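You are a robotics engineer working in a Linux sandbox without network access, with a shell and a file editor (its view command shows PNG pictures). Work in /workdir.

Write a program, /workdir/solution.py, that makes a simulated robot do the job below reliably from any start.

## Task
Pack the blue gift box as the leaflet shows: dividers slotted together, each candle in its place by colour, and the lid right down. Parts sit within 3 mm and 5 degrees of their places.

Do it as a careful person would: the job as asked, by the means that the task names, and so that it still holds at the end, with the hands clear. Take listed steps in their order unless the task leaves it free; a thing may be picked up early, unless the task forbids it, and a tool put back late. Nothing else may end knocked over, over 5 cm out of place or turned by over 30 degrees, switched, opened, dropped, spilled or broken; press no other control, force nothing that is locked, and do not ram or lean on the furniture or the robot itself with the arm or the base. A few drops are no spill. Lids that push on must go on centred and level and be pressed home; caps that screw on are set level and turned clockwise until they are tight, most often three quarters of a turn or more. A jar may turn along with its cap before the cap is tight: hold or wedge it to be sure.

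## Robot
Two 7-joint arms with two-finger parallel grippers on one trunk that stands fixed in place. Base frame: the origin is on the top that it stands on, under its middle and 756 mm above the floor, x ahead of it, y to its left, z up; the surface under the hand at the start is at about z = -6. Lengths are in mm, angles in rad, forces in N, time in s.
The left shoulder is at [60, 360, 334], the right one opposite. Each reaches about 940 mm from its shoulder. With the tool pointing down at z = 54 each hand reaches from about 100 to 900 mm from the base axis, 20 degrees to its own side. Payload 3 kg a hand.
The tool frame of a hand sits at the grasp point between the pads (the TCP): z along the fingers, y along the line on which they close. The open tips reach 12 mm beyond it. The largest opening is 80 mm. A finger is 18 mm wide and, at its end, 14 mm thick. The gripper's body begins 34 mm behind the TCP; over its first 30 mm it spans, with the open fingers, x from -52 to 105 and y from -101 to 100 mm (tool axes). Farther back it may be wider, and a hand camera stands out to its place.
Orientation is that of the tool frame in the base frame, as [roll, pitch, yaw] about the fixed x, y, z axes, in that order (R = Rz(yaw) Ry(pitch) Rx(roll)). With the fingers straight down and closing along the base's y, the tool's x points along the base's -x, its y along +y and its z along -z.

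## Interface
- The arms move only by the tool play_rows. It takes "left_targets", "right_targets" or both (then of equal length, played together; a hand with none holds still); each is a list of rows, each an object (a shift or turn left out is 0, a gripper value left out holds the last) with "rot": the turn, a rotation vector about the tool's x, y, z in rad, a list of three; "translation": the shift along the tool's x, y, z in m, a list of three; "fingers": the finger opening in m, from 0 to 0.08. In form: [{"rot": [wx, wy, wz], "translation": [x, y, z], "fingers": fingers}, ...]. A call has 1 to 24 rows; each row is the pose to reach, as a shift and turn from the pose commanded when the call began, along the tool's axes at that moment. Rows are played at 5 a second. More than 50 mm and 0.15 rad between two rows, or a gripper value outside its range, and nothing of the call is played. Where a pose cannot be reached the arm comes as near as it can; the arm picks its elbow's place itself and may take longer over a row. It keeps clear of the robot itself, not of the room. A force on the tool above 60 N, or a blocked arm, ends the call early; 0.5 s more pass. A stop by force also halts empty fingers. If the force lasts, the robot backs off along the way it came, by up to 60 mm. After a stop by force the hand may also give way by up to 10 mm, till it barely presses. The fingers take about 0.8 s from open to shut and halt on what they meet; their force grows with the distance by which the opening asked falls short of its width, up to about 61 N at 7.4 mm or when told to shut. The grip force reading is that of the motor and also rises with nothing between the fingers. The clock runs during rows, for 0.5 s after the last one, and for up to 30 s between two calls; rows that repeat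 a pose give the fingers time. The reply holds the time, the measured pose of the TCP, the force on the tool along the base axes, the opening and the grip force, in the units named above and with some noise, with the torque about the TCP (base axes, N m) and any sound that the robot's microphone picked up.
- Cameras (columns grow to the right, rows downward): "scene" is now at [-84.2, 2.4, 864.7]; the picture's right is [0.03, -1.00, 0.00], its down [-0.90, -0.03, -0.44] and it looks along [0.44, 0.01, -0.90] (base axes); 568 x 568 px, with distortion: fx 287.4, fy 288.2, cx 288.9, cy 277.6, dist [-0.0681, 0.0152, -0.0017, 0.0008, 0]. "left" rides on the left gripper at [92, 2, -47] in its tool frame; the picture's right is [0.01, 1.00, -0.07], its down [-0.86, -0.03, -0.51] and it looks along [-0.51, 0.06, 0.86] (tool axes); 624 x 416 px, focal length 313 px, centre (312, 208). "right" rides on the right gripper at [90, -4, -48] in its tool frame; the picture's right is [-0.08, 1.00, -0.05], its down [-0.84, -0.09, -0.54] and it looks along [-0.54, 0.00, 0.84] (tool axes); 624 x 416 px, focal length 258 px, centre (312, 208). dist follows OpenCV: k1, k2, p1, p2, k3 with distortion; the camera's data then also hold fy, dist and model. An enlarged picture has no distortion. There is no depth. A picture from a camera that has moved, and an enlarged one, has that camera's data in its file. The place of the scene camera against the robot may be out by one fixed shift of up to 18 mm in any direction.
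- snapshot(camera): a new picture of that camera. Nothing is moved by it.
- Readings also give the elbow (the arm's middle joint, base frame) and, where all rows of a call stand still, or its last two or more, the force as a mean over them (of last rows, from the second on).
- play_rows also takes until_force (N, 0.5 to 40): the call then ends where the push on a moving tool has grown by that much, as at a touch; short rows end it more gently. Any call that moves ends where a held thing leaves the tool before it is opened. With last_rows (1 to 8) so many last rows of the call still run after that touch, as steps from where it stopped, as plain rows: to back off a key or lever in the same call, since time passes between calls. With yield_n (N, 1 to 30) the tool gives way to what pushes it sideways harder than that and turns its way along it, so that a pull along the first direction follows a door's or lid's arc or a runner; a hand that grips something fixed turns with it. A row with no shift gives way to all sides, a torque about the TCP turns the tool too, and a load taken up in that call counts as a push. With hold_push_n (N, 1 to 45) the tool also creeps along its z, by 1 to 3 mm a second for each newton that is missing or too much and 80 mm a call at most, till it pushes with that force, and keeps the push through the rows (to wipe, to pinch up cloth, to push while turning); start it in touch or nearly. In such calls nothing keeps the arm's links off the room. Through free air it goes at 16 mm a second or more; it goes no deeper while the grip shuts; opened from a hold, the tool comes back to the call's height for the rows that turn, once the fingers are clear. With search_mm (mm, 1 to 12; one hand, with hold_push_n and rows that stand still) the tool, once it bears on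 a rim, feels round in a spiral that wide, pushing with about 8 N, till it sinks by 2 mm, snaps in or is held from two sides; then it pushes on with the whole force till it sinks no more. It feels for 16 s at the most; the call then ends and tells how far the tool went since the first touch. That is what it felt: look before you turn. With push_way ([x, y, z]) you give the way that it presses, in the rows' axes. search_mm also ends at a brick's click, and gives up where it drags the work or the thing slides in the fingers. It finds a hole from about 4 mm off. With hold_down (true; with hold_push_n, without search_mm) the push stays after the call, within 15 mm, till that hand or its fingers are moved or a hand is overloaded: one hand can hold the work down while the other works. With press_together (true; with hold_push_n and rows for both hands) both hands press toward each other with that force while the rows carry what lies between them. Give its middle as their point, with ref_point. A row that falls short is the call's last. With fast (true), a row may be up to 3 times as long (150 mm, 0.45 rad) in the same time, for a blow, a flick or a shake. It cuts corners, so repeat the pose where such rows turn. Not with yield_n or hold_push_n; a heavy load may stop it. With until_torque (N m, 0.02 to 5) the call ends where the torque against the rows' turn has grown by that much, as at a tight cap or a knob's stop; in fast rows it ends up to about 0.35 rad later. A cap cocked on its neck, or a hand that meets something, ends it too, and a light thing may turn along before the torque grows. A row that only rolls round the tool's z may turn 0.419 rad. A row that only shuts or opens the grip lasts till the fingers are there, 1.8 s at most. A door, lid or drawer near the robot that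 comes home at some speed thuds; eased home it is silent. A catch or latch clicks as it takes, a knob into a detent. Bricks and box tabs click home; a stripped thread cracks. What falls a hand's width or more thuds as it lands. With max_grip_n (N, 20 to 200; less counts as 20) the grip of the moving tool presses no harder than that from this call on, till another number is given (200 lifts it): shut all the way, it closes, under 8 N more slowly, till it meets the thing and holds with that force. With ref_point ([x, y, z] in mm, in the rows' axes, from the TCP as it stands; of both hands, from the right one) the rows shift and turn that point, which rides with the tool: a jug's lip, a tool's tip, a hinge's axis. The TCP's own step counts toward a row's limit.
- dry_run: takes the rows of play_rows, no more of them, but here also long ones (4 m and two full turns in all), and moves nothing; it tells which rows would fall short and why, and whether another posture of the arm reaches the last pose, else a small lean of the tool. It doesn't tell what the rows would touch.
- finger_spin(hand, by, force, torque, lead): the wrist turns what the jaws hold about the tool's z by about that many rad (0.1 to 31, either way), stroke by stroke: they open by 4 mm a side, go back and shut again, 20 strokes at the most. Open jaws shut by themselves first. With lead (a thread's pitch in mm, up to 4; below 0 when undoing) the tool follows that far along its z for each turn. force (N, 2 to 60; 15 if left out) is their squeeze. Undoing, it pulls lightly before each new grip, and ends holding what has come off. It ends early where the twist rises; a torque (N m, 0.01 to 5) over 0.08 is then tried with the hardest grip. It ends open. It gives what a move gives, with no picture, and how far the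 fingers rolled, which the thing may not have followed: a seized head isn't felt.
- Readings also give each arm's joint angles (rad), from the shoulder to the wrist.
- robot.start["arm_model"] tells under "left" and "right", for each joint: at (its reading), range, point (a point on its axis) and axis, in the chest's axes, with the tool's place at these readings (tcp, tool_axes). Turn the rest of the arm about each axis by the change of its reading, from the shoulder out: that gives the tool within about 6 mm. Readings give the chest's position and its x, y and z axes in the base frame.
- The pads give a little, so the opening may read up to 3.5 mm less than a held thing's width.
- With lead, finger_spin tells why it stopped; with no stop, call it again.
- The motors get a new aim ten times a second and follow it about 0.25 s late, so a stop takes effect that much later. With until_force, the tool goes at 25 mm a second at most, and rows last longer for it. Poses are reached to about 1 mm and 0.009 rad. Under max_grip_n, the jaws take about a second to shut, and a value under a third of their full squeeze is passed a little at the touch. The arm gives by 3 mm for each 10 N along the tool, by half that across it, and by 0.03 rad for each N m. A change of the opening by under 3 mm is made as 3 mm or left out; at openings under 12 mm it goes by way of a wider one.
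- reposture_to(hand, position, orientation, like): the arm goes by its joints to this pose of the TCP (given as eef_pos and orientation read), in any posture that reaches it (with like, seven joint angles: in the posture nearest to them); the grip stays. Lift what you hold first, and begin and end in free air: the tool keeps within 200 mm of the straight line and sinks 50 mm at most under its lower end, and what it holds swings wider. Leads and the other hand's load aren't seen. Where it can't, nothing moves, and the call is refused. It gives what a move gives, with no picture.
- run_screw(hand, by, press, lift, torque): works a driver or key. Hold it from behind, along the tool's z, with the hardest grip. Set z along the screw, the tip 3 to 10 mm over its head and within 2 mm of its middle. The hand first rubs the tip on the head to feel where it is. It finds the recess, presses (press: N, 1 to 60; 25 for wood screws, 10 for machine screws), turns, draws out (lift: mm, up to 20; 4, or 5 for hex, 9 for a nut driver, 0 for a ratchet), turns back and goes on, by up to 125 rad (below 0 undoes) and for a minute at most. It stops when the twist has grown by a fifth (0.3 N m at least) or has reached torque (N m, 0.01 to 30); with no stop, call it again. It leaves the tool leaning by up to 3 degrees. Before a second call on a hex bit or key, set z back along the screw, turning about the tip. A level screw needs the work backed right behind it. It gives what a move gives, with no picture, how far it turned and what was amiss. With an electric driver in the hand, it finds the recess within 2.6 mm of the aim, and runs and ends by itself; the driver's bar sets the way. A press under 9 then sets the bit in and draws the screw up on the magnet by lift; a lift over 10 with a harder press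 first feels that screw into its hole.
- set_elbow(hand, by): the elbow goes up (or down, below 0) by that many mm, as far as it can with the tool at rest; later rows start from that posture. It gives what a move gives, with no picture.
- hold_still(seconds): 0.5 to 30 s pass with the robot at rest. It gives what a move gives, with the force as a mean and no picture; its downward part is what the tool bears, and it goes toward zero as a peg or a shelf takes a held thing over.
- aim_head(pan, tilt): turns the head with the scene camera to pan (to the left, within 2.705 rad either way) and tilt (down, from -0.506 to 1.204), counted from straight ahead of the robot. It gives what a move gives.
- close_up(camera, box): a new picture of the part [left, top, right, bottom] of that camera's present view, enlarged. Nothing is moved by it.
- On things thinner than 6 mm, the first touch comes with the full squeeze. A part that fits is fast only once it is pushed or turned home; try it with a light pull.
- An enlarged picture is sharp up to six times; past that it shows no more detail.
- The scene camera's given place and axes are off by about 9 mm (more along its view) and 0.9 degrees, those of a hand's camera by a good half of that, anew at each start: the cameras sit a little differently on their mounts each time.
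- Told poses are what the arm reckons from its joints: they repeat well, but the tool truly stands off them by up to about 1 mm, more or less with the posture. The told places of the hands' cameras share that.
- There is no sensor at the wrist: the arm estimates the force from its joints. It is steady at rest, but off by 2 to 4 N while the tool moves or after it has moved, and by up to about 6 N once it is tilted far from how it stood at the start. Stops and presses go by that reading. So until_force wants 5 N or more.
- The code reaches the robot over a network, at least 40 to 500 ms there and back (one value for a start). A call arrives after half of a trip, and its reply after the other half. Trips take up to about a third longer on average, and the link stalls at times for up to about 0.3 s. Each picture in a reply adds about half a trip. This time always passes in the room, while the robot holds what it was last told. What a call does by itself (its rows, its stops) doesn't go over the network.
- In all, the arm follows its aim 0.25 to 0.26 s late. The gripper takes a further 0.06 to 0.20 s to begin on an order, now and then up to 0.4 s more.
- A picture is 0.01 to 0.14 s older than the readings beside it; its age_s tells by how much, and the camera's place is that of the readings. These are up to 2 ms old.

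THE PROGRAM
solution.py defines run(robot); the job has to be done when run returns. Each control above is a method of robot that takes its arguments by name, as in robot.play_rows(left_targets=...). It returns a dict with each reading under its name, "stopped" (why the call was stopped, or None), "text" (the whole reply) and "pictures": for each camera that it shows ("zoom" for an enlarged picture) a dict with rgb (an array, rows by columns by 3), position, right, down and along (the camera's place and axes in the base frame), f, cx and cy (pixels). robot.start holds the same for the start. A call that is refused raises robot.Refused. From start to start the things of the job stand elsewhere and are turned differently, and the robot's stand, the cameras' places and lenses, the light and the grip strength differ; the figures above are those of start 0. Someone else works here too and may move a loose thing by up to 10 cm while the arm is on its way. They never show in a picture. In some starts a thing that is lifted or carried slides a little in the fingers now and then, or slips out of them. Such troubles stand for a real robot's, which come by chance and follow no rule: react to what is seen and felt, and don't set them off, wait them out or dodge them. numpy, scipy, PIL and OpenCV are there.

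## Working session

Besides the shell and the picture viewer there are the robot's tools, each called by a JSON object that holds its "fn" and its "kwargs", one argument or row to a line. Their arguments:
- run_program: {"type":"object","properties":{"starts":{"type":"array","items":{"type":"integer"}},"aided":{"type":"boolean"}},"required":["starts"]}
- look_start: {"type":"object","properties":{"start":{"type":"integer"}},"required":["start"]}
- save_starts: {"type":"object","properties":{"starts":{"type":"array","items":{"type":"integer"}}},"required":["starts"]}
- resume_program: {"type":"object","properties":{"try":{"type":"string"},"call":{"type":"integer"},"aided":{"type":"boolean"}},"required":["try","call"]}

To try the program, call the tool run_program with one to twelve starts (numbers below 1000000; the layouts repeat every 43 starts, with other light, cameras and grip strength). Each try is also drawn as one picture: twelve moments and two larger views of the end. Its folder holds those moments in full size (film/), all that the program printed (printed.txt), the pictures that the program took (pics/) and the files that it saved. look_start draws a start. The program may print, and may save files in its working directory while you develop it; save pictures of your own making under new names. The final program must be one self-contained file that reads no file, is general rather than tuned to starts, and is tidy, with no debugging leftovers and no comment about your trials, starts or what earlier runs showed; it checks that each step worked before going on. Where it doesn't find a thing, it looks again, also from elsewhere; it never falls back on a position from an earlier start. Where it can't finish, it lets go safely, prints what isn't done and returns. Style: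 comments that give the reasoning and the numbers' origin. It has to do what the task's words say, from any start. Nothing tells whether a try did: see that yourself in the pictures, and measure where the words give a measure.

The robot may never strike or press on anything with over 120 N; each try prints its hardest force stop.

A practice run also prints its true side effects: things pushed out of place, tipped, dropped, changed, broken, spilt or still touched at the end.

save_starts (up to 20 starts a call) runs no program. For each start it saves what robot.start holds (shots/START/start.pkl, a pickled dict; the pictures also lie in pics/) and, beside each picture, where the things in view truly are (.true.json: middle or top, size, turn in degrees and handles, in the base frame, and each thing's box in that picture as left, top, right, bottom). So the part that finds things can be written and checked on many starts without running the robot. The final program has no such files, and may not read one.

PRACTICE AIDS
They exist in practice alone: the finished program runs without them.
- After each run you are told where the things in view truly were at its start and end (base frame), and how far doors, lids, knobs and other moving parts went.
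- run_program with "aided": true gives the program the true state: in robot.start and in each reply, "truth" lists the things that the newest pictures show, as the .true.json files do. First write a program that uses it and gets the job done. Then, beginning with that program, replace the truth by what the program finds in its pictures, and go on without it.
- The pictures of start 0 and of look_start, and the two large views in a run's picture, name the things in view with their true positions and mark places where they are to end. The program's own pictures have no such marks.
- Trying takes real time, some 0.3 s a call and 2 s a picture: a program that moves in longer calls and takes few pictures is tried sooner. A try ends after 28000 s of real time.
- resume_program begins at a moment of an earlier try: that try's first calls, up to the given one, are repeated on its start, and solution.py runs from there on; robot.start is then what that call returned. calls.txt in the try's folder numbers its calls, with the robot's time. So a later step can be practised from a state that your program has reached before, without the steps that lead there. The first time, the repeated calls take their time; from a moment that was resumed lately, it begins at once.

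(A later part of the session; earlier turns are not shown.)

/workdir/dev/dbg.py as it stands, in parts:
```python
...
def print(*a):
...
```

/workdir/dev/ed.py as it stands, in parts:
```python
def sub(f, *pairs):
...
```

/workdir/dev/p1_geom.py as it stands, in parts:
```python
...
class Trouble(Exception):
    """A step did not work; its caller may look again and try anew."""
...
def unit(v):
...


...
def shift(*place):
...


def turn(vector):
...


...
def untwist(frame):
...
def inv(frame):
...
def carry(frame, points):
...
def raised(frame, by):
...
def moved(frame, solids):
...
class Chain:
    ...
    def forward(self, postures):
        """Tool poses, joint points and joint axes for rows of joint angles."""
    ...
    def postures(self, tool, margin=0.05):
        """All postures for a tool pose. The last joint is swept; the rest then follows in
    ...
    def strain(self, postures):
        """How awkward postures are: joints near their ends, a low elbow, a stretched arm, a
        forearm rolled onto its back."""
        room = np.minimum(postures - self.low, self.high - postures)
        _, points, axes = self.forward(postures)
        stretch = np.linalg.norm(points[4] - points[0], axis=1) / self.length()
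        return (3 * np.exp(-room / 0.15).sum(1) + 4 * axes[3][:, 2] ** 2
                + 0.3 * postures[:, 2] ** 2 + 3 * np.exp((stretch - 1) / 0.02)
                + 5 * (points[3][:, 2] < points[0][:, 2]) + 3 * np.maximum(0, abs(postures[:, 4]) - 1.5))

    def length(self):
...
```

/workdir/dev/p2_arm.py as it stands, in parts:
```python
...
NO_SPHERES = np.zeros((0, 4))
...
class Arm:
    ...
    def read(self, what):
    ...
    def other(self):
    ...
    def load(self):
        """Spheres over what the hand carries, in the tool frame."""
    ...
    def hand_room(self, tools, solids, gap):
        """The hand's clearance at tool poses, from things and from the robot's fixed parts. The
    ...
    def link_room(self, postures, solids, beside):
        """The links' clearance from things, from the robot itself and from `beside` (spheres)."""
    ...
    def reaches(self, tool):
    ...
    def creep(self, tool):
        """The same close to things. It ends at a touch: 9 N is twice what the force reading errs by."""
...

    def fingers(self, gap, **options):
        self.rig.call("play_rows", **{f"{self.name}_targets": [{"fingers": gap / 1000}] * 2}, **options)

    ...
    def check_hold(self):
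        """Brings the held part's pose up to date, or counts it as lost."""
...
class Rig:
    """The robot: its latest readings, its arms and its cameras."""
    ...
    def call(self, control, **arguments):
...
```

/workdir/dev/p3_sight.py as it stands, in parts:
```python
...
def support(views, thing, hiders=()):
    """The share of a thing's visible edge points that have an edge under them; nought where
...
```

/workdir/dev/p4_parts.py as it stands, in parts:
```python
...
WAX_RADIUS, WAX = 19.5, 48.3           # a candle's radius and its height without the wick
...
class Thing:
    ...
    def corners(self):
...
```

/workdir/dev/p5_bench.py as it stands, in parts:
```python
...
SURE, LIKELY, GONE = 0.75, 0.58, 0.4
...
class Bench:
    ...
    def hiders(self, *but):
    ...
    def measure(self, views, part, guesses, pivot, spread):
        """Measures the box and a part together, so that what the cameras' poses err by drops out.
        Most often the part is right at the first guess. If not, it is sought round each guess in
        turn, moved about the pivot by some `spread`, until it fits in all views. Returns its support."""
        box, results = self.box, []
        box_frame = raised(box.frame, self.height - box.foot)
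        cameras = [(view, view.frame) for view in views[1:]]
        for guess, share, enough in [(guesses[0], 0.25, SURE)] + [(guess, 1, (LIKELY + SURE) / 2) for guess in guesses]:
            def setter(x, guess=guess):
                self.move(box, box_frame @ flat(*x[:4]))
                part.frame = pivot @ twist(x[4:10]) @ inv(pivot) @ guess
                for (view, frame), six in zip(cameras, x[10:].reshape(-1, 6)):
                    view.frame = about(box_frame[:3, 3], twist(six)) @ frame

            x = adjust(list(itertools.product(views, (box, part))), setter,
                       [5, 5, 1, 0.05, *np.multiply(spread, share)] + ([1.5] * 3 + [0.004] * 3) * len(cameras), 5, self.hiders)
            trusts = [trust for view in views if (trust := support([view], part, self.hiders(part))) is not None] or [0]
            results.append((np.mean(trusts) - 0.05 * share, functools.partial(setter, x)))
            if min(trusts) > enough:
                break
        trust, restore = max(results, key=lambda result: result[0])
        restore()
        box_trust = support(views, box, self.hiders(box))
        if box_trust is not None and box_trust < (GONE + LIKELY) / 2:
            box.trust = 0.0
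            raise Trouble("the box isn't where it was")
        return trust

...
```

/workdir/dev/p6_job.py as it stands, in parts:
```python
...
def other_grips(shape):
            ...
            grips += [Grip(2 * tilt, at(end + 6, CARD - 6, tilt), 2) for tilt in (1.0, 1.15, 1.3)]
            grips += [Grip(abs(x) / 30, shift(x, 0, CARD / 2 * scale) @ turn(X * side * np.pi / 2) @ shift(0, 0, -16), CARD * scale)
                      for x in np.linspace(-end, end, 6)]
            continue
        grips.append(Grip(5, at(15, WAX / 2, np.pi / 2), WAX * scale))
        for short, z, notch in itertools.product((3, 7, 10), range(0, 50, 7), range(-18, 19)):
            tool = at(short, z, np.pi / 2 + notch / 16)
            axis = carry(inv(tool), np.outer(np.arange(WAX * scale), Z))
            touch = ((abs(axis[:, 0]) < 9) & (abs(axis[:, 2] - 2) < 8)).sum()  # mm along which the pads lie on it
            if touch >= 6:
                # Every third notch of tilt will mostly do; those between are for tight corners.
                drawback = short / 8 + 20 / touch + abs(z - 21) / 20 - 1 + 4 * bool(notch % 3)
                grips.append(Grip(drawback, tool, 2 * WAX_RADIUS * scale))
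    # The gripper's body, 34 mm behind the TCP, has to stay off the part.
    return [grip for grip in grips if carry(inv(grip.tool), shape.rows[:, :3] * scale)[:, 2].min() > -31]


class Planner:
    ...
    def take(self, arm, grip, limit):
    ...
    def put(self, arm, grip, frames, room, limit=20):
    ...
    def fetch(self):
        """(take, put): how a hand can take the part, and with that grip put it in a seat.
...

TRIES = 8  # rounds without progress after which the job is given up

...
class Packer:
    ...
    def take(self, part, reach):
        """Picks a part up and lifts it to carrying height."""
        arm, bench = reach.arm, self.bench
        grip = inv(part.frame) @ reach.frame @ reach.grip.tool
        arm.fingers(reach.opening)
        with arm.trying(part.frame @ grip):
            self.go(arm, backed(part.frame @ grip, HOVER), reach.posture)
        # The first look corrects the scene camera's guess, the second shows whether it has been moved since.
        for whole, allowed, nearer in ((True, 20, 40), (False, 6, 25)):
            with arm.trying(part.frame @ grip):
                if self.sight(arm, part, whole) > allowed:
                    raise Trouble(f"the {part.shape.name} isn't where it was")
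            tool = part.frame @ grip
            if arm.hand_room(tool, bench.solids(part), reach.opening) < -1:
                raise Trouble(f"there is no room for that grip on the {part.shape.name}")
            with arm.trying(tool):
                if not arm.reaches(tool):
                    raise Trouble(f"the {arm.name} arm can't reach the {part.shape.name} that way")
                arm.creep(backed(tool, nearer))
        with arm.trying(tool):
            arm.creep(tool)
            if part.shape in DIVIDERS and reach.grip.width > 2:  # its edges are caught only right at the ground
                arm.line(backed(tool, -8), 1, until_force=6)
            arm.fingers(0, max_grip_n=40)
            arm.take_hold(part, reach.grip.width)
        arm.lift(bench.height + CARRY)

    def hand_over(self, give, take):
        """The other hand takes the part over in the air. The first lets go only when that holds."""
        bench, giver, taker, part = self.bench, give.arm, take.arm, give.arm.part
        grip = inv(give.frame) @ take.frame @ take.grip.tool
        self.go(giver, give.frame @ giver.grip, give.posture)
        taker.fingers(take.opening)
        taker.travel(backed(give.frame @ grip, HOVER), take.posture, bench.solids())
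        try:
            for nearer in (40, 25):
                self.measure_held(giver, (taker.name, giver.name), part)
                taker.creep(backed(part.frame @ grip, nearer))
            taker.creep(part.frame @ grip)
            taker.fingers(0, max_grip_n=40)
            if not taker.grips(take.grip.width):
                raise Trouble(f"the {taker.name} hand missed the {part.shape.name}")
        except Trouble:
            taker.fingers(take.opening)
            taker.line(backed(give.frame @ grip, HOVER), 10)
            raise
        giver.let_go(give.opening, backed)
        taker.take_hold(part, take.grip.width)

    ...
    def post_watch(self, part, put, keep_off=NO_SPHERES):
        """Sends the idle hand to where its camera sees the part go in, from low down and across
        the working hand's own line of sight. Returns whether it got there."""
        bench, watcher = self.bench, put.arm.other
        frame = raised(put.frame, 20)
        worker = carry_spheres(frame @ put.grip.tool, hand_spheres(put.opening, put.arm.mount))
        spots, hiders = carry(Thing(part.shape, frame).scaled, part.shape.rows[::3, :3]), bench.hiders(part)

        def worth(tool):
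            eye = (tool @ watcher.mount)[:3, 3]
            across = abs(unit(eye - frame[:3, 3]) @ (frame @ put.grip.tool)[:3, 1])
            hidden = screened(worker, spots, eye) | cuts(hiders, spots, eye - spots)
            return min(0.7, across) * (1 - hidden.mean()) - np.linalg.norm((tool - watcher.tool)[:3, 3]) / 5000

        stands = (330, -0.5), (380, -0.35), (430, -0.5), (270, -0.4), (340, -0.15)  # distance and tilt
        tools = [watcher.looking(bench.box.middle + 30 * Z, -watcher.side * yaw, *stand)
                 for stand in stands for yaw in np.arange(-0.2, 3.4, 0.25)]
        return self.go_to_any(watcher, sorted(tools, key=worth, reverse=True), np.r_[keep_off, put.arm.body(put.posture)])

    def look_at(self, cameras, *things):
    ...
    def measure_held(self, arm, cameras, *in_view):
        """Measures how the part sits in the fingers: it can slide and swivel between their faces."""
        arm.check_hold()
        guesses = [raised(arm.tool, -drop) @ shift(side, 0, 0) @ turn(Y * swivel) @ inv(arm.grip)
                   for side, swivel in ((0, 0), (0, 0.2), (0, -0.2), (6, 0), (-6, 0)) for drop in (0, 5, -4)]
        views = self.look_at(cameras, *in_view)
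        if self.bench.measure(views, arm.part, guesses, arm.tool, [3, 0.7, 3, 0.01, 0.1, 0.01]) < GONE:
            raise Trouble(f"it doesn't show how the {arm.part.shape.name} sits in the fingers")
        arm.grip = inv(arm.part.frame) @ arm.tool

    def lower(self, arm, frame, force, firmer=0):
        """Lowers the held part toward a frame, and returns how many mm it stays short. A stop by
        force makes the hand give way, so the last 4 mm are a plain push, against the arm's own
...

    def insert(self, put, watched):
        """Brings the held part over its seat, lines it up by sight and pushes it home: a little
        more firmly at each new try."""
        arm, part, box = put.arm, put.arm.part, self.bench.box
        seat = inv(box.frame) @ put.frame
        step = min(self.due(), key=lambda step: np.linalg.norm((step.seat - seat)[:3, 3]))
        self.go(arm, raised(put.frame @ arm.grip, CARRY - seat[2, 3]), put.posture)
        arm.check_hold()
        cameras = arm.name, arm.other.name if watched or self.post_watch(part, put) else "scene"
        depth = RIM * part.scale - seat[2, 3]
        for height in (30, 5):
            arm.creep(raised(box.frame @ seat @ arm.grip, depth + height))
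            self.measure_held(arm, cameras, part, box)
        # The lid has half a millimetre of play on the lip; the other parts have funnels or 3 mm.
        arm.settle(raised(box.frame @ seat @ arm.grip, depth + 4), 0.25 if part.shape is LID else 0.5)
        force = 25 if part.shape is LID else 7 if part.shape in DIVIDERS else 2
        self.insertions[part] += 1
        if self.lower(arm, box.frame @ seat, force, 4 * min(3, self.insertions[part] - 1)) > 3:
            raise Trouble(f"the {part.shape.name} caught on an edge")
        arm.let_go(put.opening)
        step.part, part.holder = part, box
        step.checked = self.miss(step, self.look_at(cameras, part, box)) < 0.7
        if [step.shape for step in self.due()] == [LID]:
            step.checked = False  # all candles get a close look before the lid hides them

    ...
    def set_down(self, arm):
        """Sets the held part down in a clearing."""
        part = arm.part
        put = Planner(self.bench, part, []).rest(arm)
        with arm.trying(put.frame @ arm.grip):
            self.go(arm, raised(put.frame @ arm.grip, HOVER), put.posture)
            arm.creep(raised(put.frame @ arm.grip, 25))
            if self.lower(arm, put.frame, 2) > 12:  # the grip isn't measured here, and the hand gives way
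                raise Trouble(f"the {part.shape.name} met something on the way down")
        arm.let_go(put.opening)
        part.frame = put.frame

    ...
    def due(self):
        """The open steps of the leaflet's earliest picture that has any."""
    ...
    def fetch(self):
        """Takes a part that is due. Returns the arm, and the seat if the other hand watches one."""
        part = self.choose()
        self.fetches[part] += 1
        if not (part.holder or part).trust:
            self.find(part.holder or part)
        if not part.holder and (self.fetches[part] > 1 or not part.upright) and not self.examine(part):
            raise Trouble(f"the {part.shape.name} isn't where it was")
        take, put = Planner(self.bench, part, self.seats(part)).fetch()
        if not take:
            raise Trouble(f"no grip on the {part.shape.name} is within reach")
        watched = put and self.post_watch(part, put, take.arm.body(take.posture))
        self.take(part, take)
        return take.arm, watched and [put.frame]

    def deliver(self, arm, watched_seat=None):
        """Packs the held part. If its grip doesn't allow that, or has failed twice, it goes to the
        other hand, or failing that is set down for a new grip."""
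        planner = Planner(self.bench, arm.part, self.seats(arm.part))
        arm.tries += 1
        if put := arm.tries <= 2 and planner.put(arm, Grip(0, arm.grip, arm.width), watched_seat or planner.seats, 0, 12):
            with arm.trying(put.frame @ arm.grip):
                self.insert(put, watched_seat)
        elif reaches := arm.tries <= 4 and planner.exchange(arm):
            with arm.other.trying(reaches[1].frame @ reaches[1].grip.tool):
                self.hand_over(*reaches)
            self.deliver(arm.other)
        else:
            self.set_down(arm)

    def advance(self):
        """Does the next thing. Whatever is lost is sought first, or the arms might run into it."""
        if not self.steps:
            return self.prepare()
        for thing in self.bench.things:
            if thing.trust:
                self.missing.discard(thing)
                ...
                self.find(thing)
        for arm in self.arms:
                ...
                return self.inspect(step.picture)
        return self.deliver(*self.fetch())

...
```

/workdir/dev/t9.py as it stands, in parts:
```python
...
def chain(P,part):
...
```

```bash
cd /workdir && cat > dev/t17.py <<'E'
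import sys,pickle,glob,numpy as np
src=''.join(open('/workdir/dev/'+f).read() for f in ['p1_geom.py','p2_arm.py','p3_sight.py','p4_parts.py','p5_bench.py','p6_job.py'])
exec(src)
np.set_printoptions(precision=2,suppress=True,linewidth=220)
class R: pass
ok=[];bad=[]
for d in sorted(glob.glob('/workdir/runs/0[12][0-9]_*/rec.pkl')):
    start,log=pickle.load(open(d,'rb'))
    r=R(); r.start=start
    try: rig=Rig(r)
    except Exception as e: continue
    seen=set()
    for n,(name,kw,rep) in enumerate(log,1):
        if name!='reposture_to' or 'like' not in kw: continue
        a=rig.arms[kw['hand']]; q=np.array(kw['like'])
        key=tuple(q.round(2))
        if key in seen: continue
        seen.add(key)
        if not isinstance(rep,str):
            q=np.array(rep[kw['hand']+'_joint angles'])
        tools,p,ax=a.chain.forward(q)
        c=a.chain.point[0]
        body=a.body(q,55)
        rad=np.hypot(*(body[6:,:2]-c[:2]).T)-body[6:,3]
        low=body[6:,2]-body[6:,3]<400
        i=np.where(low,rad,1e3).argmin()
        lr=a.link_room(q[None],[],NO_SPHERES)[0]; hr=a.hand_room(tools[0],[],55)
        w=np.hypot(*(p[4][0]-c)[:2]); f=np.hypot(*(p[6][0]-c)[:2])
        row=(d[14:26],n,q,round(rad[i]),i+6,round(body[i+6,2]),round(lr),round(hr),round(w),round(p[4][0][2]),round(f),round(p[6][0][2]))
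        (bad if isinstance(rep,str) else ok).append(row)
print(len(ok),len(bad))
for b in bad: print('BAD',*b)
for o in sorted(ok,key=lambda r:r[3])[:25]: print('ok ',*o)
E
python3 dev/t17.py
```

```text
1780 55
BAD 019_start4/r 52 [-1.15  0.63  1.72  2.94 -1.14  1.28  0.03] 99 15 395 112 42 243 319 248 181
BAD 019_start4/r 53 [-1.07  0.37  1.45  2.88 -0.94  1.27 -0.43] 124 50 154 103 19 260 291 239 154
BAD 019_start4/r 56 [-1.08  0.41  1.49  2.89 -0.97  1.27 -0.35] 124 50 151 105 18 257 293 239 156
BAD 019_start4/r 57 [-1.05  0.33  1.4   2.87 -0.91  1.27 -0.51] 125 50 159 101 20 263 289 241 154
BAD 019_start4/r 60 [-1.1   0.46  1.54  2.9  -1.01  1.28 -0.28] 121 15 386 105 18 254 297 239 159
BAD 019_start4/r 69 [-1.11  0.5   1.58  2.91 -1.04  1.28 -0.2 ] 116 15 388 106 22 251 301 241 163
BAD 019_start6/r 123 [ 0.95  0.1   0.02  2.64 -0.09  0.57 -0.07] 253 12 390 90 162 341 319 410 199
BAD 019_start6/r 124 [ 0.48  0.08 -0.11  2.69 -1.35  0.08 -1.15] 171 15 377 186 181 324 314 389 214
BAD 019_start6/r 126 [ 0.98  0.1   0.03  2.63 -0.01  0.61  0.  ] 254 12 390 80 152 342 320 407 198
BAD 019_start6/r 127 [ 0.6   0.09 -0.08  2.68 -1.03  0.2  -0.88] 186 15 380 179 202 328 315 408 213
BAD 019_start6/r 287 [ 1.24  0.66 -0.1   1.87 -0.97  1.36 -0.6 ] 357 10 455 37 90 548 267 576 155
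BAD 023_start22/ 127 [-1.29  0.62  1.77  2.95 -1.14  1.28 -3.15] 94 15 399 107 40 240 325 247 187
BAD 023_start22/ 130 [-1.13  0.58  1.65  2.88 -1.02  1.27 -3.13] 122 15 398 123 57 263 317 261 179
BAD 023_start22/ 136 [-1.21  0.6   1.71  2.92 -1.08  1.27 -3.14] 108 15 399 115 48 251 321 254 183
BAD 023_start22/ 149 [ 0.54  0.22  0.19  2.44  0.32  1.03 -2.82] 293 17 395 165 228 400 324 423 189
BAD 023_start22/ 150 [-0.57  0.06  1.16  2.74 -0.33  0.79 -3.09] 208 15 405 191 166 307 321 345 188
BAD 023_start8/r 283 [ 2.13 -0.94 -1.23  2.98 -1.13  1.   -1.29] 76 15 417 94 84 229 365 285 258
BAD 024_start13/ 178 [-2.14  1.07  1.46  2.93 -0.94  1.32 -2.1 ] 120 17 375 120 44 244 290 234 178
BAD 024_start13/ 321 [-2.29  1.05  1.7   2.94 -1.02  1.36 -2.37] 103 17 404 117 75 245 339 254 216
BAD 024_start13/ 328 [-2.21  1.05  1.7   2.9  -0.98  1.4  -2.34] 113 17 409 121 81 256 343 260 219
BAD 024_start13/ 345 [ 0.93 -1.06 -1.42  2.95 -1.07  1.41  0.63] 98 17 403 72 34 242 343 251 217
BAD 024_start13/ 350 [ 0.96 -1.03 -1.37  2.95 -1.05  1.39  0.09] 93 17 411 88 64 239 351 252 224
BAD 024_start13/ 353 [ 0.95 -1.04 -1.38  2.95 -1.05  1.39  0.24] 94 17 409 81 56 240 349 252 222
BAD 024_start13/ 354 [ 0.97 -1.02 -1.36  2.95 -1.04  1.39  0.01] 93 17 412 93 59 239 353 253 225
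BAD 024_start13/ 355 [ 0.97 -1.02 -1.35  2.95 -1.04  1.38 -0.07] 92 17 413 96 55 239 354 253 226
BAD 024_start13/ 363 [ 0.95 -1.04 -1.39  2.95 -1.05  1.4   0.32] 95 17 408 77 50 240 348 252 221
BAD 024_start13/ 364 [ 0.96 -1.03 -1.38  2.95 -1.05  1.39  0.16] 94 17 410 84 61 240 350 252 223
BAD 024_start13/ 372 [ 0.94 -1.05 -1.4   2.95 -1.06  1.4   0.4 ] 96 17 407 75 46 241 347 252 220
BAD 024_start13/ 380 [ 0.94 -1.05 -1.41  2.95 -1.06  1.4   0.48] 96 17 406 73 41 241 345 251 219
BAD 024_start13/ 387 [ 0.93 -1.05 -1.41  2.95 -1.06  1.4   0.55] 97 17 404 72 38 241 344 251 218
BAD 024_start13/ 403 [ 0.77 -1.29 -1.52  2.94 -1.12  1.5   1.02] 106 17 383 79 32 245 333 251 216
BAD 024_start13/ 406 [ 0.84 -1.14 -1.37  2.95 -1.04  1.42 -0.06] 95 17 410 95 63 240 357 256 236
BAD 024_start13/ 409 [ 0.83 -1.17 -1.41  2.95 -1.06  1.43  0.17] 97 17 405 84 59 241 353 255 232
BAD 024_start13/ 412 [ 0.81 -1.2  -1.44  2.94 -1.08  1.45  0.4 ] 100 17 399 75 46 242 348 254 228
BAD 024_start13/ 413 [ 0.83 -1.16 -1.4   2.95 -1.05  1.43  0.09] 96 17 407 88 65 241 354 255 233
BAD 024_start13/ 415 [ 0.85 -1.13 -1.36  2.95 -1.04  1.41 -0.14] 94 17 412 91 59 239 359 256 237
BAD 024_start13/ 423 [ 0.8  -1.21 -1.45  2.94 -1.08  1.46  0.48] 100 17 397 73 42 243 346 254 227
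BAD 024_start13/ 425 [ 0.84 -1.15 -1.39  2.95 -1.05  1.42  0.02] 95 17 409 92 68 240 356 255 235
BAD 024_start13/ 429 [ 0.82 -1.18 -1.42  2.95 -1.07  1.44  0.25] 98 17 403 80 54 242 351 255 231
BAD 024_start13/ 433 [ 0.8  -1.22 -1.46  2.94 -1.09  1.46  0.56] 101 17 395 72 39 243 344 253 225
BAD 024_start13/ 434 [ 0.82 -1.19 -1.43  2.95 -1.07  1.45  0.33] 99 17 401 77 50 242 349 254 230
BAD 024_start13/ 443 [ 0.79 -1.23 -1.47  2.94 -1.09  1.47  0.64] 102 17 393 71 36 243 342 253 224
BAD 024_start13/ 453 [ 0.79 -1.24 -1.48  2.94 -1.1   1.47  0.71] 103 17 391 71 34 244 340 252 222
BAD 024_start13/ 462 [ 0.78 -1.25 -1.49  2.94 -1.1   1.48  0.79] 104 17 389 72 33 244 339 252 221
BAD 024_start13/ 470 [ 0.78 -1.27 -1.5   2.94 -1.11  1.49  0.87] 104 17 387 74 32 244 337 252 220
BAD 024_start13/ 477 [ 0.77 -1.28 -1.51  2.94 -1.11  1.49  0.94] 105 17 385 76 31 245 335 251 218
BAD 024_start13/ 494 [-2.3   1.04  1.7   2.94 -1.01  1.35 -2.37] 103 17 405 117 75 245 339 254 216
BAD 024_start13/ 497 [-2.16  0.74  1.57  2.9  -0.9   1.42 -2.46] 124 17 396 119 40 256 307 229 174
BAD 024_start13/ 500 [-2.19  0.81  1.6   2.91 -0.93  1.4  -2.44] 119 17 399 118 51 253 314 234 181
BAD 024_start13/ 507 [-2.23  0.89  1.64  2.92 -0.96  1.38 -2.42] 114 17 401 118 59 251 321 241 191
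BAD 024_start13/ 514 [-2.26  0.96  1.67  2.93 -0.98  1.37 -2.39] 108 17 403 117 67 248 330 247 203
BAD 024_start22/ 131 [-1.29  0.62  1.78  2.95 -1.14  1.28 -3.15] 94 15 399 107 40 240 325 247 187
BAD 024_start22/ 136 [-1.15  0.58  1.67  2.89 -1.03  1.26 -3.13] 119 15 399 121 55 260 317 259 180
BAD 024_start22/ 139 [-1.22  0.6   1.72  2.92 -1.08  1.27 -3.14] 106 15 399 114 47 250 321 253 183
BAD 024_start22/ 152 [ 0.4   0.22  0.33  2.44  0.28  1.02 -2.79] 295 17 394 176 228 399 324 423 189
ok  024_start13/ 53 [ 0.08 -0.34  0.33  2.22 -0.13  1.09 -2.97] -36 6 663 169 290 370 614 472 524
ok  024_start6/r 188 [-0.28 -0.27  0.85  1.49 -0.89  2.53 -0.35] -33 6 663 132 259 386 830 359 762
ok  024_start6/r 189 [-0.3  -0.44  0.78  1.48 -0.87  2.58 -0.22] -8 6 660 105 244 340 864 294 803
ok  024_start13/ 176 [-0.74 -0.04  1.29  2.01  0.48  0.6  -2.  ] 26 6 653 169 358 463 567 593 521
ok  024_start6/r 191 [ 0.01 -0.52  0.11  2.22  0.24  1.23 -1.72] 28 6 652 180 209 309 679 417 593
ok  024_start13/ 288 [ 0.28 -0.52 -0.05  2.19  0.18  1.45 -1.32] 40 6 648 183 192 306 694 396 591
ok  018_start2/r 341 [ 0.09 -0.62 -0.16  2.98  1.69  0.3  -2.06] 43 17 441 96 67 214 424 303 323
ok  024_start13/ 287 [ 0.37 -0.56 -0.18  2.98 -1.26  0.9   0.16] 53 17 438 156 118 219 409 302 299
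ok  015_start2/r 377 [ 1.26 -0.46 -0.26  3.02  2.08 -0.13 -2.11] 60 17 424 34 14 213 374 237 259
ok  024_start6/r 36 [-0.24 -0.79  0.95  2.99  1.33  0.98 -1.97] 60 15 423 78 101 222 390 295 278
ok  019_start15/ 373 [ 0.71 -0.47  0.09  2.96  1.53  0.1  -1.99] 61 17 428 125 76 228 397 311 310
ok  019_start6/r 37 [-0.24 -0.79  0.96  2.98  1.33  0.98 -1.96] 61 15 424 77 102 223 390 296 278
ok  024_start13/ 486 [-1.6  -0.81  0.99  3.    0.94  1.24 -3.03] 62 15 442 85 59 220 385 256 255
ok  024_start13/ 396 [-1.52 -0.72  0.91  2.99  0.86  1.17 -3.01] 66 15 447 96 66 221 385 260 255
ok  018_start3/r 332 [ 0.12 -0.63  0.9   2.97  1.47  0.1  -1.53] 67 17 415 86 69 229 378 311 333
ok  024_start13/ 341 [ 1.17 -0.85 -1.05  2.98 -0.93  1.29 -3.1 ] 67 17 443 107 68 224 386 254 255
ok  024_start14/ 82 [ 0.09 -0.54  0.28  2.97  0.97  0.76 -1.95] 67 15 446 143 109 223 407 307 297
ok  024_start22/ 326 [-0.37 -0.75  0.97  3.    0.8   1.19 -3.28] 69 15 448 61 80 221 381 254 251
ok  023_start22/ 36 [ 0.49 -0.53  0.27  2.98  0.87  0.58 -1.58] 71 15 447 143 125 222 402 316 303
ok  024_start13/ 399 [ 1.06 -0.74 -0.95  2.98 -0.83  1.19 -3.16] 71 17 449 116 75 224 385 259 255
ok  024_start14/ 302 [-0.01 -0.87  1.15  2.99  1.51  0.74 -1.2 ] 71 17 401 43 93 226 372 304 286
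ok  024_start22/ 36 [ 0.49 -0.53  0.27  2.97  0.87  0.59 -1.58] 72 15 447 144 126 223 402 317 303
ok  023_start8/r 290 [ 2.01 -0.83 -1.08  2.97 -0.96  0.95 -1.16] 73 15 439 97 83 229 381 290 272
ok  023_start8/r 292 [ 2.05 -0.85 -1.14  2.98 -1.02  0.94 -1.24] 73 15 430 95 83 228 373 288 265
ok  023_start8/r 288 [ 1.97 -0.8  -1.02  2.96 -0.9   0.94 -1.09] 74 15 447 99 83 230 388 293 278
```

```bash
cd /workdir && sed -i 's/^for b in bad: print.*$//; s/^for o in sorted.*$/for o in sorted([o for o in ok if o[8]<285 and o[9]<372],key=lambda r:r[8]): print("ok",*o)/' dev/t17.py && python3 dev/t17.py | head -50
```

```text
1780 55
ok 024_start6/r 355 [-0.15 -0.61  0.98  2.99  0.72  1.05 -3.34] 84 15 441 91 85 225 363 258 233
ok 018_start2/r 307 [ 0.76 -0.38  0.71  2.99  2.21 -0.13 -1.46] 96 17 397 54 15 227 348 236 259
ok 018_start3/r 79 [ 0.12 -0.14  0.06  2.99  0.04  0.28 -1.44] 147 12 388 182 104 227 314 316 208
ok 023_start14/ 156 [ 2.04 -0.71 -1.13  2.99 -0.99  0.79 -2.96] 76 17 425 128 71 227 357 291 250
ok 023_start14/ 158 [ 1.92 -0.71 -1.13  2.99 -0.99  0.79 -1.68] 76 17 425 112 106 227 357 291 250
ok 023_start8/r 279 [ 1.62 -0.4  -0.48  2.99 -0.35  0.54 -2.8 ] 115 15 447 66 37 227 365 312 258
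ok 023_start8/r 316 [ 1.86 -0.55 -0.88  2.99 -0.72  0.66 -1.62] 87 15 441 108 102 227 365 301 258
ok 014_start3/r 116 [ 0.01 -0.14  0.19  2.99  0.1   0.29 -1.48] 148 12 388 179 105 228 314 317 208
ok 015_start1/r 127 [-0.22 -0.2   0.41  2.99  0.79  0.39 -2.07] 104 17 402 158 93 228 325 302 212
ok 018_start0/r 78 [ 0.19 -0.15  0.26  2.99  0.13  0.3  -1.14] 147 12 389 177 115 228 316 316 209
ok 019_start15/ 117 [ 0.84 -0.21 -0.57  2.99 -0.73  0.47 -0.7 ] 107 15 404 155 87 228 323 295 206
ok 019_start17/ 110 [ 0.78 -0.23 -0.54  2.99 -0.7   0.49 -0.73] 108 15 408 155 88 228 328 296 210
ok 019_start4/r 110 [ 0.71 -0.22 -0.55  2.99 -0.74  0.47 -0.77] 106 15 405 154 87 228 326 296 208
ok 023_start8/r 11 [-0.1  -0.46  0.99  2.99  0.78  0.55 -2.25] 93 17 424 97 89 228 342 300 235
ok 024_start5/r 134 [ 0.57 -0.18 -0.11  2.99 -0.05  0.33 -1.37] 144 12 396 180 106 228 324 316 217
ok 024_start6/r 304 [-0.21 -0.81  1.27  2.99  1.14  0.87  1.33] 78 17 409 50 87 228 347 285 240
ok 024_start6/r 358 [ 1.86 -0.52 -0.86  2.98 -0.57  0.97 -2.93] 97 17 446 98 84 228 363 265 233
ok 015_start3/r 123 [ 0.   -0.14  0.2   2.98  0.08  0.29 -1.46] 149 12 388 179 105 229 314 317 208
ok 024_start6/r 306 [-0.07 -0.41  0.85  2.98  0.65  0.53 -2.93] 101 17 429 121 132 229 347 306 240
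ok 018_start2/r 106 [ 0.63 -0.34  0.33  2.98  1.02  0.94 -1.36] 83 15 417 113 70 230 358 277 228
ok 023_start8/r 13 [-0.09 -0.65  1.19  2.98  1.02  0.72 -0.9 ] 82 17 417 46 87 230 345 292 238
ok 023_start8/r 318 [ 1.92 -0.58 -0.96  2.98 -0.82  0.72 -0.49] 85 15 437 116 99 230 365 299 255
ok 023_start8/r 320 [ 2.27 -0.81 -1.17  2.98 -1.04  0.87  1.59] 76 15 425 106 20 230 364 291 257
ok 018_start0/r 108 [ 0.73 -0.18 -0.21  2.98 -0.42  0.49 -0.55] 132 15 408 182 108 231 325 300 206
ok 018_start2/r 79 [ 0.56 -0.21 -0.25  2.98 -0.43  0.54 -0.52] 130 15 414 183 105 231 332 299 212
ok 019_start7/r 105 [ 0.73 -0.19 -0.17  2.98 -0.39  0.51 -0.53] 134 15 410 175 109 231 327 299 207
ok 023_start8/r 14 [-0.12 -0.73  1.26  2.98  1.11  0.78 -0.7 ] 81 17 410 35 81 231 342 289 236
ok 024_start13/ 572 [ 0.23 -0.27  0.04  2.98  0.02  0.43 -1.38] 141 12 416 177 111 231 346 319 239
ok 024_start6/r 307 [-0.12 -0.43  0.92  2.98  0.7   0.55 -3.06] 99 17 429 113 138 231 347 306 240
ok 015_start0/r 47 [ 0.04 -0.22  0.02  2.98  0.71  0.9  -1.77] 111 15 406 132 62 232 335 263 201
ok 018_start2/r 105 [ 1.04 -0.32  0.53  2.98  2.09  0.35 -1.08] 90 15 401 27 18 232 350 274 230
ok 024_start13/ 346 [ 1.02 -0.9  -1.2   2.97 -0.96  1.3  -1.26] 81 17 431 67 46 232 369 256 240
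ok 023_start8/r 420 [ 0.8  -0.31 -0.13  2.97 -0.09  0.48 -2.38] 140 12 427 153 143 234 359 322 252
ok 024_start13/ 348 [ 0.97 -0.94 -1.28  2.96 -0.99  1.32 -0.41] 86 17 422 82 42 235 359 254 231
ok 019_start13/ 115 [ 0.79 -0.18 -0.42  2.96 -0.62  0.47 -0.76] 122 15 406 171 97 236 326 306 209
ok 024_start13/ 121 [ 0.7  -0.18 -0.31  2.96 -0.58  0.47 -0.78] 125 15 407 178 97 236 327 307 210
ok 023_start8/r 58 [-0.87 -0.16  0.06  2.96  0.53  0.88 -2.85] 131 17 403 169 58 237 325 261 189
ok 024_start13/ 351 [ 0.96 -0.96 -1.32  2.96 -1.    1.33 -0.18] 90 17 419 94 52 237 355 254 228
ok 024_start16/ 60 [ 1.21 -0.31  0.06  2.96  1.57 -0.09 -1.37] 75 15 410 75 74 237 360 300 275
ok 023_start8/r 16 [ 0.25 -0.31  0.73  2.96  0.47  0.47  1.33] 125 17 429 75 110 238 343 320 236
ok 024_start13/ 407 [ 0.88 -1.09 -1.31  2.95 -1.02  1.39 -0.52] 90 17 420 73 43 238 366 258 243
ok 024_start16/ 59 [ 1.18 -0.33  0.01  2.95  1.49 -0.04 -1.42] 76 15 413 94 84 238 367 310 281
ok 024_start22/ 101 [-0.7  -0.14  0.24  2.96  0.83  0.81 -2.77] 112 17 395 165 58 238 320 271 186
ok 024_start6/r 364 [ 0.14 -0.17  0.11  2.96  0.43  0.98 -0.82] 138 70 188 133 38 238 326 249 189
ok 019_start15/ 87 [ 0.14 -0.12  0.11  2.96  0.05  0.3  -1.47] 158 12 389 183 116 239 315 327 209
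ok 023_start22/ 97 [-0.68 -0.14  0.21  2.96  0.83  0.81 -2.76] 114 17 395 166 59 239 320 272 186
ok 024_start13/ 410 [ 0.85 -1.11 -1.35  2.95 -1.03  1.4  -0.22] 93 17 415 89 56 239 361 257 239
ok 024_start16/ 152 [ 0.77 -0.25 -0.22  2.96 -1.54 -0.18  1.07] 81 17 402 126 75 239 347 300 273
ok 019_start6/r 109 [ 0.61 -0.32 -0.39  2.95 -2.19 -0.39  1.2 ] 101 17 411 78 22 241 360 234 282Traceback (most recent call last):
  File "/workdir/dev/t17.py", line 33, in <module>
    for o in sorted([o for o in ok if o[8]<285 and o[9]<372],key=lambda r:r[8]): print("ok",*o)
                                                                                 ~~~~~^^^^^^^^^
BrokenPipeError: [Errno 32] Broken pipe
```

```bash
cd /workdir && cat > dev/t18.py <<'E'
import sys,pickle,glob,numpy as np
src=''.join(open('/workdir/dev/'+f).read() for f in ['p1_geom.py','p2_arm.py','p3_sight.py','p4_parts.py','p5_bench.py','p6_job.py'])
exec(src)
np.set_printoptions(precision=2,suppress=True,linewidth=220)
class R: pass
D=[]
for d in sorted(glob.glob('/workdir/runs/0[12][0-9]_*/rec.pkl')):
    start,log=pickle.load(open(d,'rb'))
    r=R(); r.start=start
    try: rig=Rig(r)
    except Exception as e: continue
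    seen=set()
    for n,(name,kw,rep) in enumerate(log,1):
        if name!='reposture_to' or 'like' not in kw: continue
        a=rig.arms[kw['hand']]; q=np.array(kw['like'])
        key=tuple(q.round(2))
        if key in seen: continue
        seen.add(key)
        if not isinstance(rep,str): q=np.array(rep[kw['hand']+'_joint angles'])
        if q[3]<2.8: continue
        tools,p,ax=a.chain.forward(q)
        c=a.chain.point[0]*[1,1,0]
        D.append((isinstance(rep,str),p[4][0]-c,ax[4][0],ax[5][0],q,unit(p[4][0]-p[3][0])@ax[4][0]))
bad=np.array([d[0] for d in D]);W=np.array([d[1] for d in D]);A4=np.array([d[2] for d in D]);A5=np.array([d[3] for d in D])
print(len(D),bad.sum(),D[0][5])
res=[]
for s in range(-120,121,15):
  for t in range(-200,61,20):
   for u in (-40,0,40):
    P=W+s*A5+t*A4+u*np.cross(A4,A5)
    for top in (250,300,334,400,1000):
        dist=np.hypot(np.hypot(P[:,0],P[:,1]),np.maximum(0,P[:,2]-top))
        o=np.argsort(dist); err=np.cumsum(~bad[o])+ (bad.sum()-np.cumsum(bad[o])); k=err.argmin()
        res.append((err[k],s,t,u,top,round(dist[o][k])))
for r in sorted(res)[:15]: print(r)
E
python3 dev/t18.py
```

```text
482 47 0.9776882984618634
(np.int64(18), 15, -140, -40, 250, 236)
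(np.int64(18), 15, -140, 0, 250, 263)
(np.int64(18), 15, -120, 0, 250, 256)
(np.int64(18), 15, -100, -40, 250, 223)
(np.int64(18), 30, -140, -40, 250, 226)
(np.int64(18), 30, -140, 0, 250, 253)
(np.int64(18), 30, -120, -40, 250, 219)
(np.int64(18), 30, -100, -40, 250, 212)
(np.int64(18), 45, -120, -40, 250, 210)
(np.int64(18), 45, -100, -40, 250, 202)
(np.int64(18), 60, -120, -40, 250, 199)
(np.int64(18), 60, -100, -40, 250, 193)
(np.int64(18), 75, -120, -40, 250, 191)
(np.int64(18), 75, -100, -40, 250, 185)
(np.int64(18), 90, -100, -40, 250, 177)
```

```bash
cd /workdir && python3 - <<'E'
import json,glob,collections
c=collections.Counter()
for d in glob.glob('shots/*'):
    seen=set()
    for f in glob.glob(d+'/**/*.true.json',recursive=True):
        T=json.load(open(f))
        T=T if isinstance(T,list) else T.get('things',list(T.values()))
        for t in T:
            if isinstance(t,dict) and 'centre' in t:
                k=(t['name'],tuple(t['centre']))
                if k not in seen: seen.add(k); c[(t['name'],t.get('tilt'))]+=1
print(len(glob.glob('shots/*')),sorted(c.items(),key=str))
E
cat dev/t9.py | head -60
```

```text
31 [(('cream votive', 0), 57), (('cream votive', 90), 5), (('divider board', 0), 28), (('gift box leaflet', 0), 31), (('gift box lid', 0), 31), (('gift box', 0), 31), (('lid board', 0), 27), (('long divider', 0), 30), (('purple votive', 0), 55), (('purple votive', 90), 6), (('short divider', 0), 62), (('yellow t-shirt', None), 30), (('yellow votive', 0), 58), (('yellow votive', 90), 4)]
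# offline planner check on true layouts
exec(open('/workdir/dev/off.py').read())
for f in ('p5_bench','p6_job'): exec(open(f'/workdir/dev/{f}.py').read())
L=pickle.load(open('/workdir/dev/layouts.pkl','rb'))
def place(P,a,t,q): P.rig.readings.update({a.name+'_joint angles':q,a.name+'_eef_pos':t[:3,3],a.name+'_orientation':Rotation.from_matrix(t[:3,:3]).as_euler('xyz')})
def setup(s):
    class R: start=pickle.load(open(f'/workdir/shots/{s}/start.pkl','rb'))
    P=Packer(R); b=P.bench; T=L[s]; g=lambda n:[t for t in T if t['name']==n]
    Thing.set_scale=sc=g('gift box')[0]['size'][0]/149.; b.height=g('gift box')[0]['foot_top_z'][0]
    def put(th,t,d=0):
        th.trust=1; th.frame=flat(*t['centre'][:2],t['foot_top_z'][0],np.radians(t['yaw']+d))
        if t['tilt']>45: th.frame=flat(*t['centre'],np.radians(t['yaw']+90))@turn(Y*np.pi/2)@shift(0,0,-28*sc)
    put(b.box,g('gift box')[0]); put(b.lid,g('gift box lid')[0])
    if g('gift box leaflet'): put(b.leaflet,g('gift box leaflet')[0])
    put(b.things[4],g('long divider')[0])
    for th,t in zip(b.things[5:7],g('short divider')): put(th,t)
    mid=min(b.things[5:7],key=lambda t:np.linalg.norm(t.middle-b.things[4].middle))
    b.rack.trust=1; b.rack.frame=mid.frame@shift(0,0,-2.6); b.fill_rack()
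    if not b.leaflet.trust: b.leaflet.trust=1; b.leaflet.frame=flat(640,-300,0,-1.57)
    for c,sh in CANDLES.items():
        for th,t in zip([t for t in b.things if t.shape is sh],g(c+' votive')): put(th,t)
    for t in g('lid board'): b.board=moved(flat(*t['centre'],np.radians(t['yaw'])),[block(-np.array(t['size'])/2-[3,3,1],np.array(t['size'])/2+[3,3,1])])
    b.find_cloth(); b.look=lambda *a:b.first_view
    cells = itertools.product((0.5, -0.5), (-1, 0, 1))
    P.steps=[Step(2, LONG, 0, 0, FLOOR), *(Step(3, SHORT, x, 0, FLOOR, np.pi / 2) for x in (-0.5, 0.5)),*(Step(4, CANDLES[colour], x, y, FLOOR) for colour, (y, x) in zip('yellow cream purple purple cream yellow'.split(), cells)),Step(5, LID, 0, 0, LEDGE)]
    for a in P.arms:
        for z,y in itertools.product((330,480),range(520,200,-50)):
            t=flat(320,a.side*y,z,-a.side*2.2)@DOWN; c,q=a.plan([t],b.solids())
            if c<6 and a.hand_room(t,b.solids(),80)>15: break
        else: print('NO PARK',a.name)
        place(P,a,t,q)
    return P
def rch(t): return '%s d%.1f c%.1f(%.0f°) w%.0f'%(t.arm.name[0],t.grip.drawback,t.cost,np.degrees(np.arccos(-.99999*(t.frame@t.grip.tool)[2,2])),t.grip.width) if t else 'NONE'
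def chain(P,part):
    b=P.bench; t0=time.time(); take,put=Planner(b,part,P.seats(part)).fetch(); d=rch(take)+' %.0fs'%(time.time()-t0)
    if take and not put:
        a=take.arm; h=part.holder; a.part,a.grip,a.width,part.holder=part,inv(part.frame)@take.frame@take.grip.tool,take.grip.width,a
        t0=time.time(); pl=Planner(b,part,P.seats(part)); ex=pl.exchange(a)
        if ex: d+=' z%.0f EXCH %s / %s'%(take.grip.tool[2,3],rch(ex[0]),rch(ex[1]))+' at %s'%ex[0].frame[:3,3].round()
        else:
            try: d+=' z%.0f REST '%take.grip.tool[2,3]+rch(r:=pl.rest(a))+' up%.1f'%r.frame[2,2]
            except Trouble: d+=' STUCK'
        d+=' %.0fs'%(time.time()-t0); a.part=None; part.holder=h
    elif put: d+=' put '+rch(put)
    return take,put,d
if __name__=='__main__':
  for s in map(int,sys.argv[1:]):
    P=setup(s); b=P.bench; out=[]; T0=time.time()
    while P.due():
        part=P.choose()
        for flip in (0,1)[:2-part.upright]:
            if flip: part.frame=part.frame@part.shape.upended()
            take,put,d=chain(P,part) if part.trust else (None,None,'unknown')
            if not put or take.cost+put.cost+take.grip.drawback>7.5 or take.arm.side*part.middle[1]<-300: out.append('%s(%.0f,%.0f)%s '%(part.shape.name[:4],*part.middle[:2],'' if part.upright else 'L')+d)
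        fr=put.frame if put else P.seats(part)[0]
        step=min(P.due(),key=lambda step: np.linalg.norm((b.box.frame@step.seat-fr)[:3,3])); step.part=part; part.holder=b.box; part.frame=fr
    print(s,'%.0fs'%(time.time()-T0),'\n    '.join(['']+out),flush=True)
```

```bash
cd /workdir && cat dev/ed.py && cat > /tmp/e1.py <<'E'
import sys; sys.path.insert(0,'/workdir/dev')
from ed import *
sub('p1_geom.py',
'''        """How awkward postures are: joints near their ends, a low elbow, a stretched arm, a
        forearm rolled onto its back."""''',
'''        """How awkward postures are: joints near their ends, a low elbow, a stretched arm, a
        forearm rolled onto its back or folded sideways against the robot's body."""''',
'''+ 3 * np.maximum(0, abs(postures[:, 4]) - 1.5))''',
'''+ 3 * np.maximum(0, abs(postures[:, 4]) - 1.5)
                + 5 * ((abs(postures[:, 2]) > 1.2) & (postures[:, 3] > 2.8) & (postures[:, 4] < 0)))''')
sub('p5_bench.py',
'''        for guess, share, enough in [(guesses[0], 0.25, SURE)] + [(guess, 1, (LIKELY + SURE) / 2) for guess in guesses]:''',
'''        for guess, share in [(guesses[0], 0.15)] + [(guess, 1) for guess in guesses]:''',
'''            trusts = [trust for view in views if (trust := support([view], part, self.hiders(part))) is not None] or [0]
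            results.append((np.mean(trusts) - 0.05 * share, functools.partial(setter, x)))
            if min(trusts) > enough:
                break
        trust, restore = max(results, key=lambda result: result[0])''',
'''            trusts = [trust for view in views if (trust := support([view], part, self.hiders(part))) is not None] or [0]
            # A pose has to be plainly the better one if it means that the part has moved.
            results.append((np.sum(np.subtract(trusts, LIKELY)) / len(views) - 0.09 * share, np.mean(trusts), setter, x))
            if share == 1 and min(trusts) > (LIKELY + SURE) / 2:
                break
        _, trust, restore, x = max(results, key=lambda result: result[0])''',
'''        restore()
''','''        restore(x)
''')
sub('p6_job.py',
'''            touch = ((abs(axis[:, 0]) < 9) & (abs(axis[:, 2] - 2) < 8)).sum()  # mm along which the pads lie on it
            if touch >= 6:
                # Every third notch of tilt will mostly do; those between are for tight corners.
                drawback = short / 8 + 20 / touch + abs(z - 21) / 20 - 1 + 4 * bool(notch % 3)''',
'''            touch = np.flatnonzero((abs(axis[:, 0]) < 9) & (abs(axis[:, 2] - 2) < 8))  # where the pads lie on it
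            if len(touch) >= 6:
                # Held far from its middle it swivels by its own weight. Every third notch of
                # tilt will mostly do; those between are for tight corners.
                drawback = short / 8 + 20 / len(touch) + abs(touch.mean() - 21) / 7 - 1 + 4 * bool(notch % 3)''',
'''            arm.fingers(0, max_grip_n=40)
            arm.take_hold''','''            arm.fingers(0)
            arm.take_hold''',
'''            taker.fingers(0, max_grip_n=40)''','''            taker.fingers(0)''',
'''                self.measure_held(giver, (taker.name, giver.name), part)
''','''                self.measure_held(giver, (taker.name, giver.name), part)
                if np.linalg.norm(untwist(inv(give.frame) @ part.frame)[3:]) > 0.3:
                    raise Trouble(f"the {part.shape.name} has swivelled in the fingers")
''',
'''        frame = raised(put.frame, 20)''','''        frame = raised(put.frame, 45)''',
'''/ 5000''','''/ 3000''',
'''        arm.check_hold()
        guesses = [raised(arm.tool, -drop) @ shift(side, 0, 0) @ turn(Y * swivel) @ inv(arm.grip)
                   for side, swivel in ((0, 0), (0, 0.2), (0, -0.2), (6, 0), (-6, 0)) for drop in (0, 5, -4)]
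        views = self.look_at(cameras, *in_view)
        if self.bench.measure(views, arm.part, guesses, arm.tool, [3, 0.7, 3, 0.01, 0.1, 0.01]) < GONE:
            raise Trouble(f"it doesn't show how the {arm.part.shape.name} sits in the fingers")
        arm.grip = inv(arm.part.frame) @ arm.tool''',
'''        arm.check_hold()
        part, pinch = arm.part, arm.tool
        if isinstance(part.shape, Candle):  # the pads touch it abreast of its axis
            pinch[:3, 3] = carry(part.frame, Z * np.clip(arm.grip[2, 3], 5, WAX - 5))
        slips = [(side, swivel, drop) for side, swivel in ((0, 0), (0, 0.2), (0, -0.2), (6, 0), (-6, 0)) for drop in (0, 5, -4)]
        slips += [(0, way * swivel, 0) for swivel in np.arange(0.4, 1.9, 0.2) for way in (1, -1)]
        guesses = [raised(pinch, -drop) @ shift(side, 0, 0) @ turn(Y * swivel) @ inv(pinch) @ part.frame for side, swivel, drop in slips]
        if self.bench.measure(self.look_at(cameras, *in_view), part, guesses, pinch, [3, 0.7, 3, 0.01, 0.1, 0.01]) < GONE:
            raise Trouble(f"it doesn't show how the {part.shape.name} sits in the fingers")
        arm.grip = inv(part.frame) @ arm.tool''',
'''    def insert(self, put, watched):''','''    def insert(self, put):''',
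'''arm.other.name if watched or self.post_watch(part, put) else''','''arm.other.name if self.post_watch(part, put) else''',
'''        """Sets the held part down in a clearing."""''','''        """Sets the held part down in a clearing, and lets go where it is felt to touch."""''',
'''            arm.creep(raised(put.frame @ arm.grip, 25))
            if self.lower(arm, put.frame, 2) > 12:  # the grip isn't measured here, and the hand gives way
                raise Trouble(f"the {part.shape.name} met something on the way down")
''','''            if not arm.reaches(put.frame @ arm.grip):
                raise Trouble(f"the {arm.name} arm can't reach the bench there")
            self.lower(arm, put.frame, 2)
''',
'''        """Takes a part that is due. Returns the arm, and the seat if the other hand watches one."""''',
'''        """Takes a part that is due, and returns the arm that holds it."""''',
'''        watched = put and self.post_watch(part, put, take.arm.body(take.posture))
        self.take(part, take)
        return take.arm, watched and [put.frame]''','''        if put:
            self.post_watch(part, put, take.arm.body(take.posture))
        self.take(part, take)
        return take.arm''',
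'''    def deliver(self, arm, watched_seat=None):''','''    def deliver(self, arm):''',
'''watched_seat or planner.seats''','''planner.seats''',
'''self.insert(put, watched_seat)''','''self.insert(put)''',
'''self.deliver(*self.fetch())''','''self.deliver(self.fetch())''',
'''TRIES = 8''','''TRIES = 12''')
sub('p2_arm.py','''    def fingers(self, gap, **options):
        self.rig.call("play_rows", **{f"{self.name}_targets": [{"fingers": gap / 1000}] * 2}, **options)''',
'''    def fingers(self, gap):
        self.rig.call("play_rows", **{f"{self.name}_targets": [{"fingers": gap / 1000}] * 2})''')
E
python3 /tmp/e1.py && ./mk.sh dev/dbg.py && (OMP_NUM_THREADS=1 python3 dev/t9.py 13 14 & OMP_NUM_THREADS=1 python3 dev/t9.py 22 4 ; wait)
```

```text
def sub(f, *pairs):
    p='/workdir/dev/'+f+'.py'; s=open(p).read()
    for a,b in zip(pairs[::2],pairs[1::2]):
        assert s.count(a)==1,(f,s.count(a),a[:80])
        s=s.replace(a,b)
    open(p,'w').write(s)
def cut(f,a,b,new):
    p='/workdir/dev/'+f+'.py'; s=open(p).read()
    assert s.count(a)==1,(f,s.count(a),a)
    i=s.index(a); j=s.index(b,i+1) if b else len(s)
    open(p,'w').write(s[:i]+new+s[j:])Traceback (most recent call last):
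  File "/tmp/e1.py", line 3, in <module>
    sub('p1_geom.py',
    ~~~^^^^^^^^^^^^^^
    '''        """How awkward postures are: joints near their ends, a low elbow, a stretched arm, a
    ^^^^^^^^^^^^^^^^^^^^^^^^^^^^^^^^^^^^^^^^^^^^^^^^^^^^^^^^^^^^^^^^^^^^^^^^^^^^^^^^^^^^^^^^^^^^^^^
    ...<4 lines>...
    '''+ 3 * np.maximum(0, abs(postures[:, 4]) - 1.5)
    ^^^^^^^^^^^^^^^^^^^^^^^^^^^^^^^^^^^^^^^^^^^^^^^^^
                    + 5 * ((abs(postures[:, 2]) > 1.2) & (postures[:, 3] > 2.8) & (postures[:, 4] < 0)))''')
                    ^^^^^^^^^^^^^^^^^^^^^^^^^^^^^^^^^^^^^^^^^^^^^^^^^^^^^^^^^^^^^^^^^^^^^^^^^^^^^^^^^^^^^^^^
  File "/workdir/dev/ed.py", line 2, in sub
    p='/workdir/dev/'+f+'.py'; s=open(p).read()
                                 ~~~~^^^
FileNotFoundError: [Errno 2] No such file or directory: '/workdir/dev/p1_geom.py.py'
```

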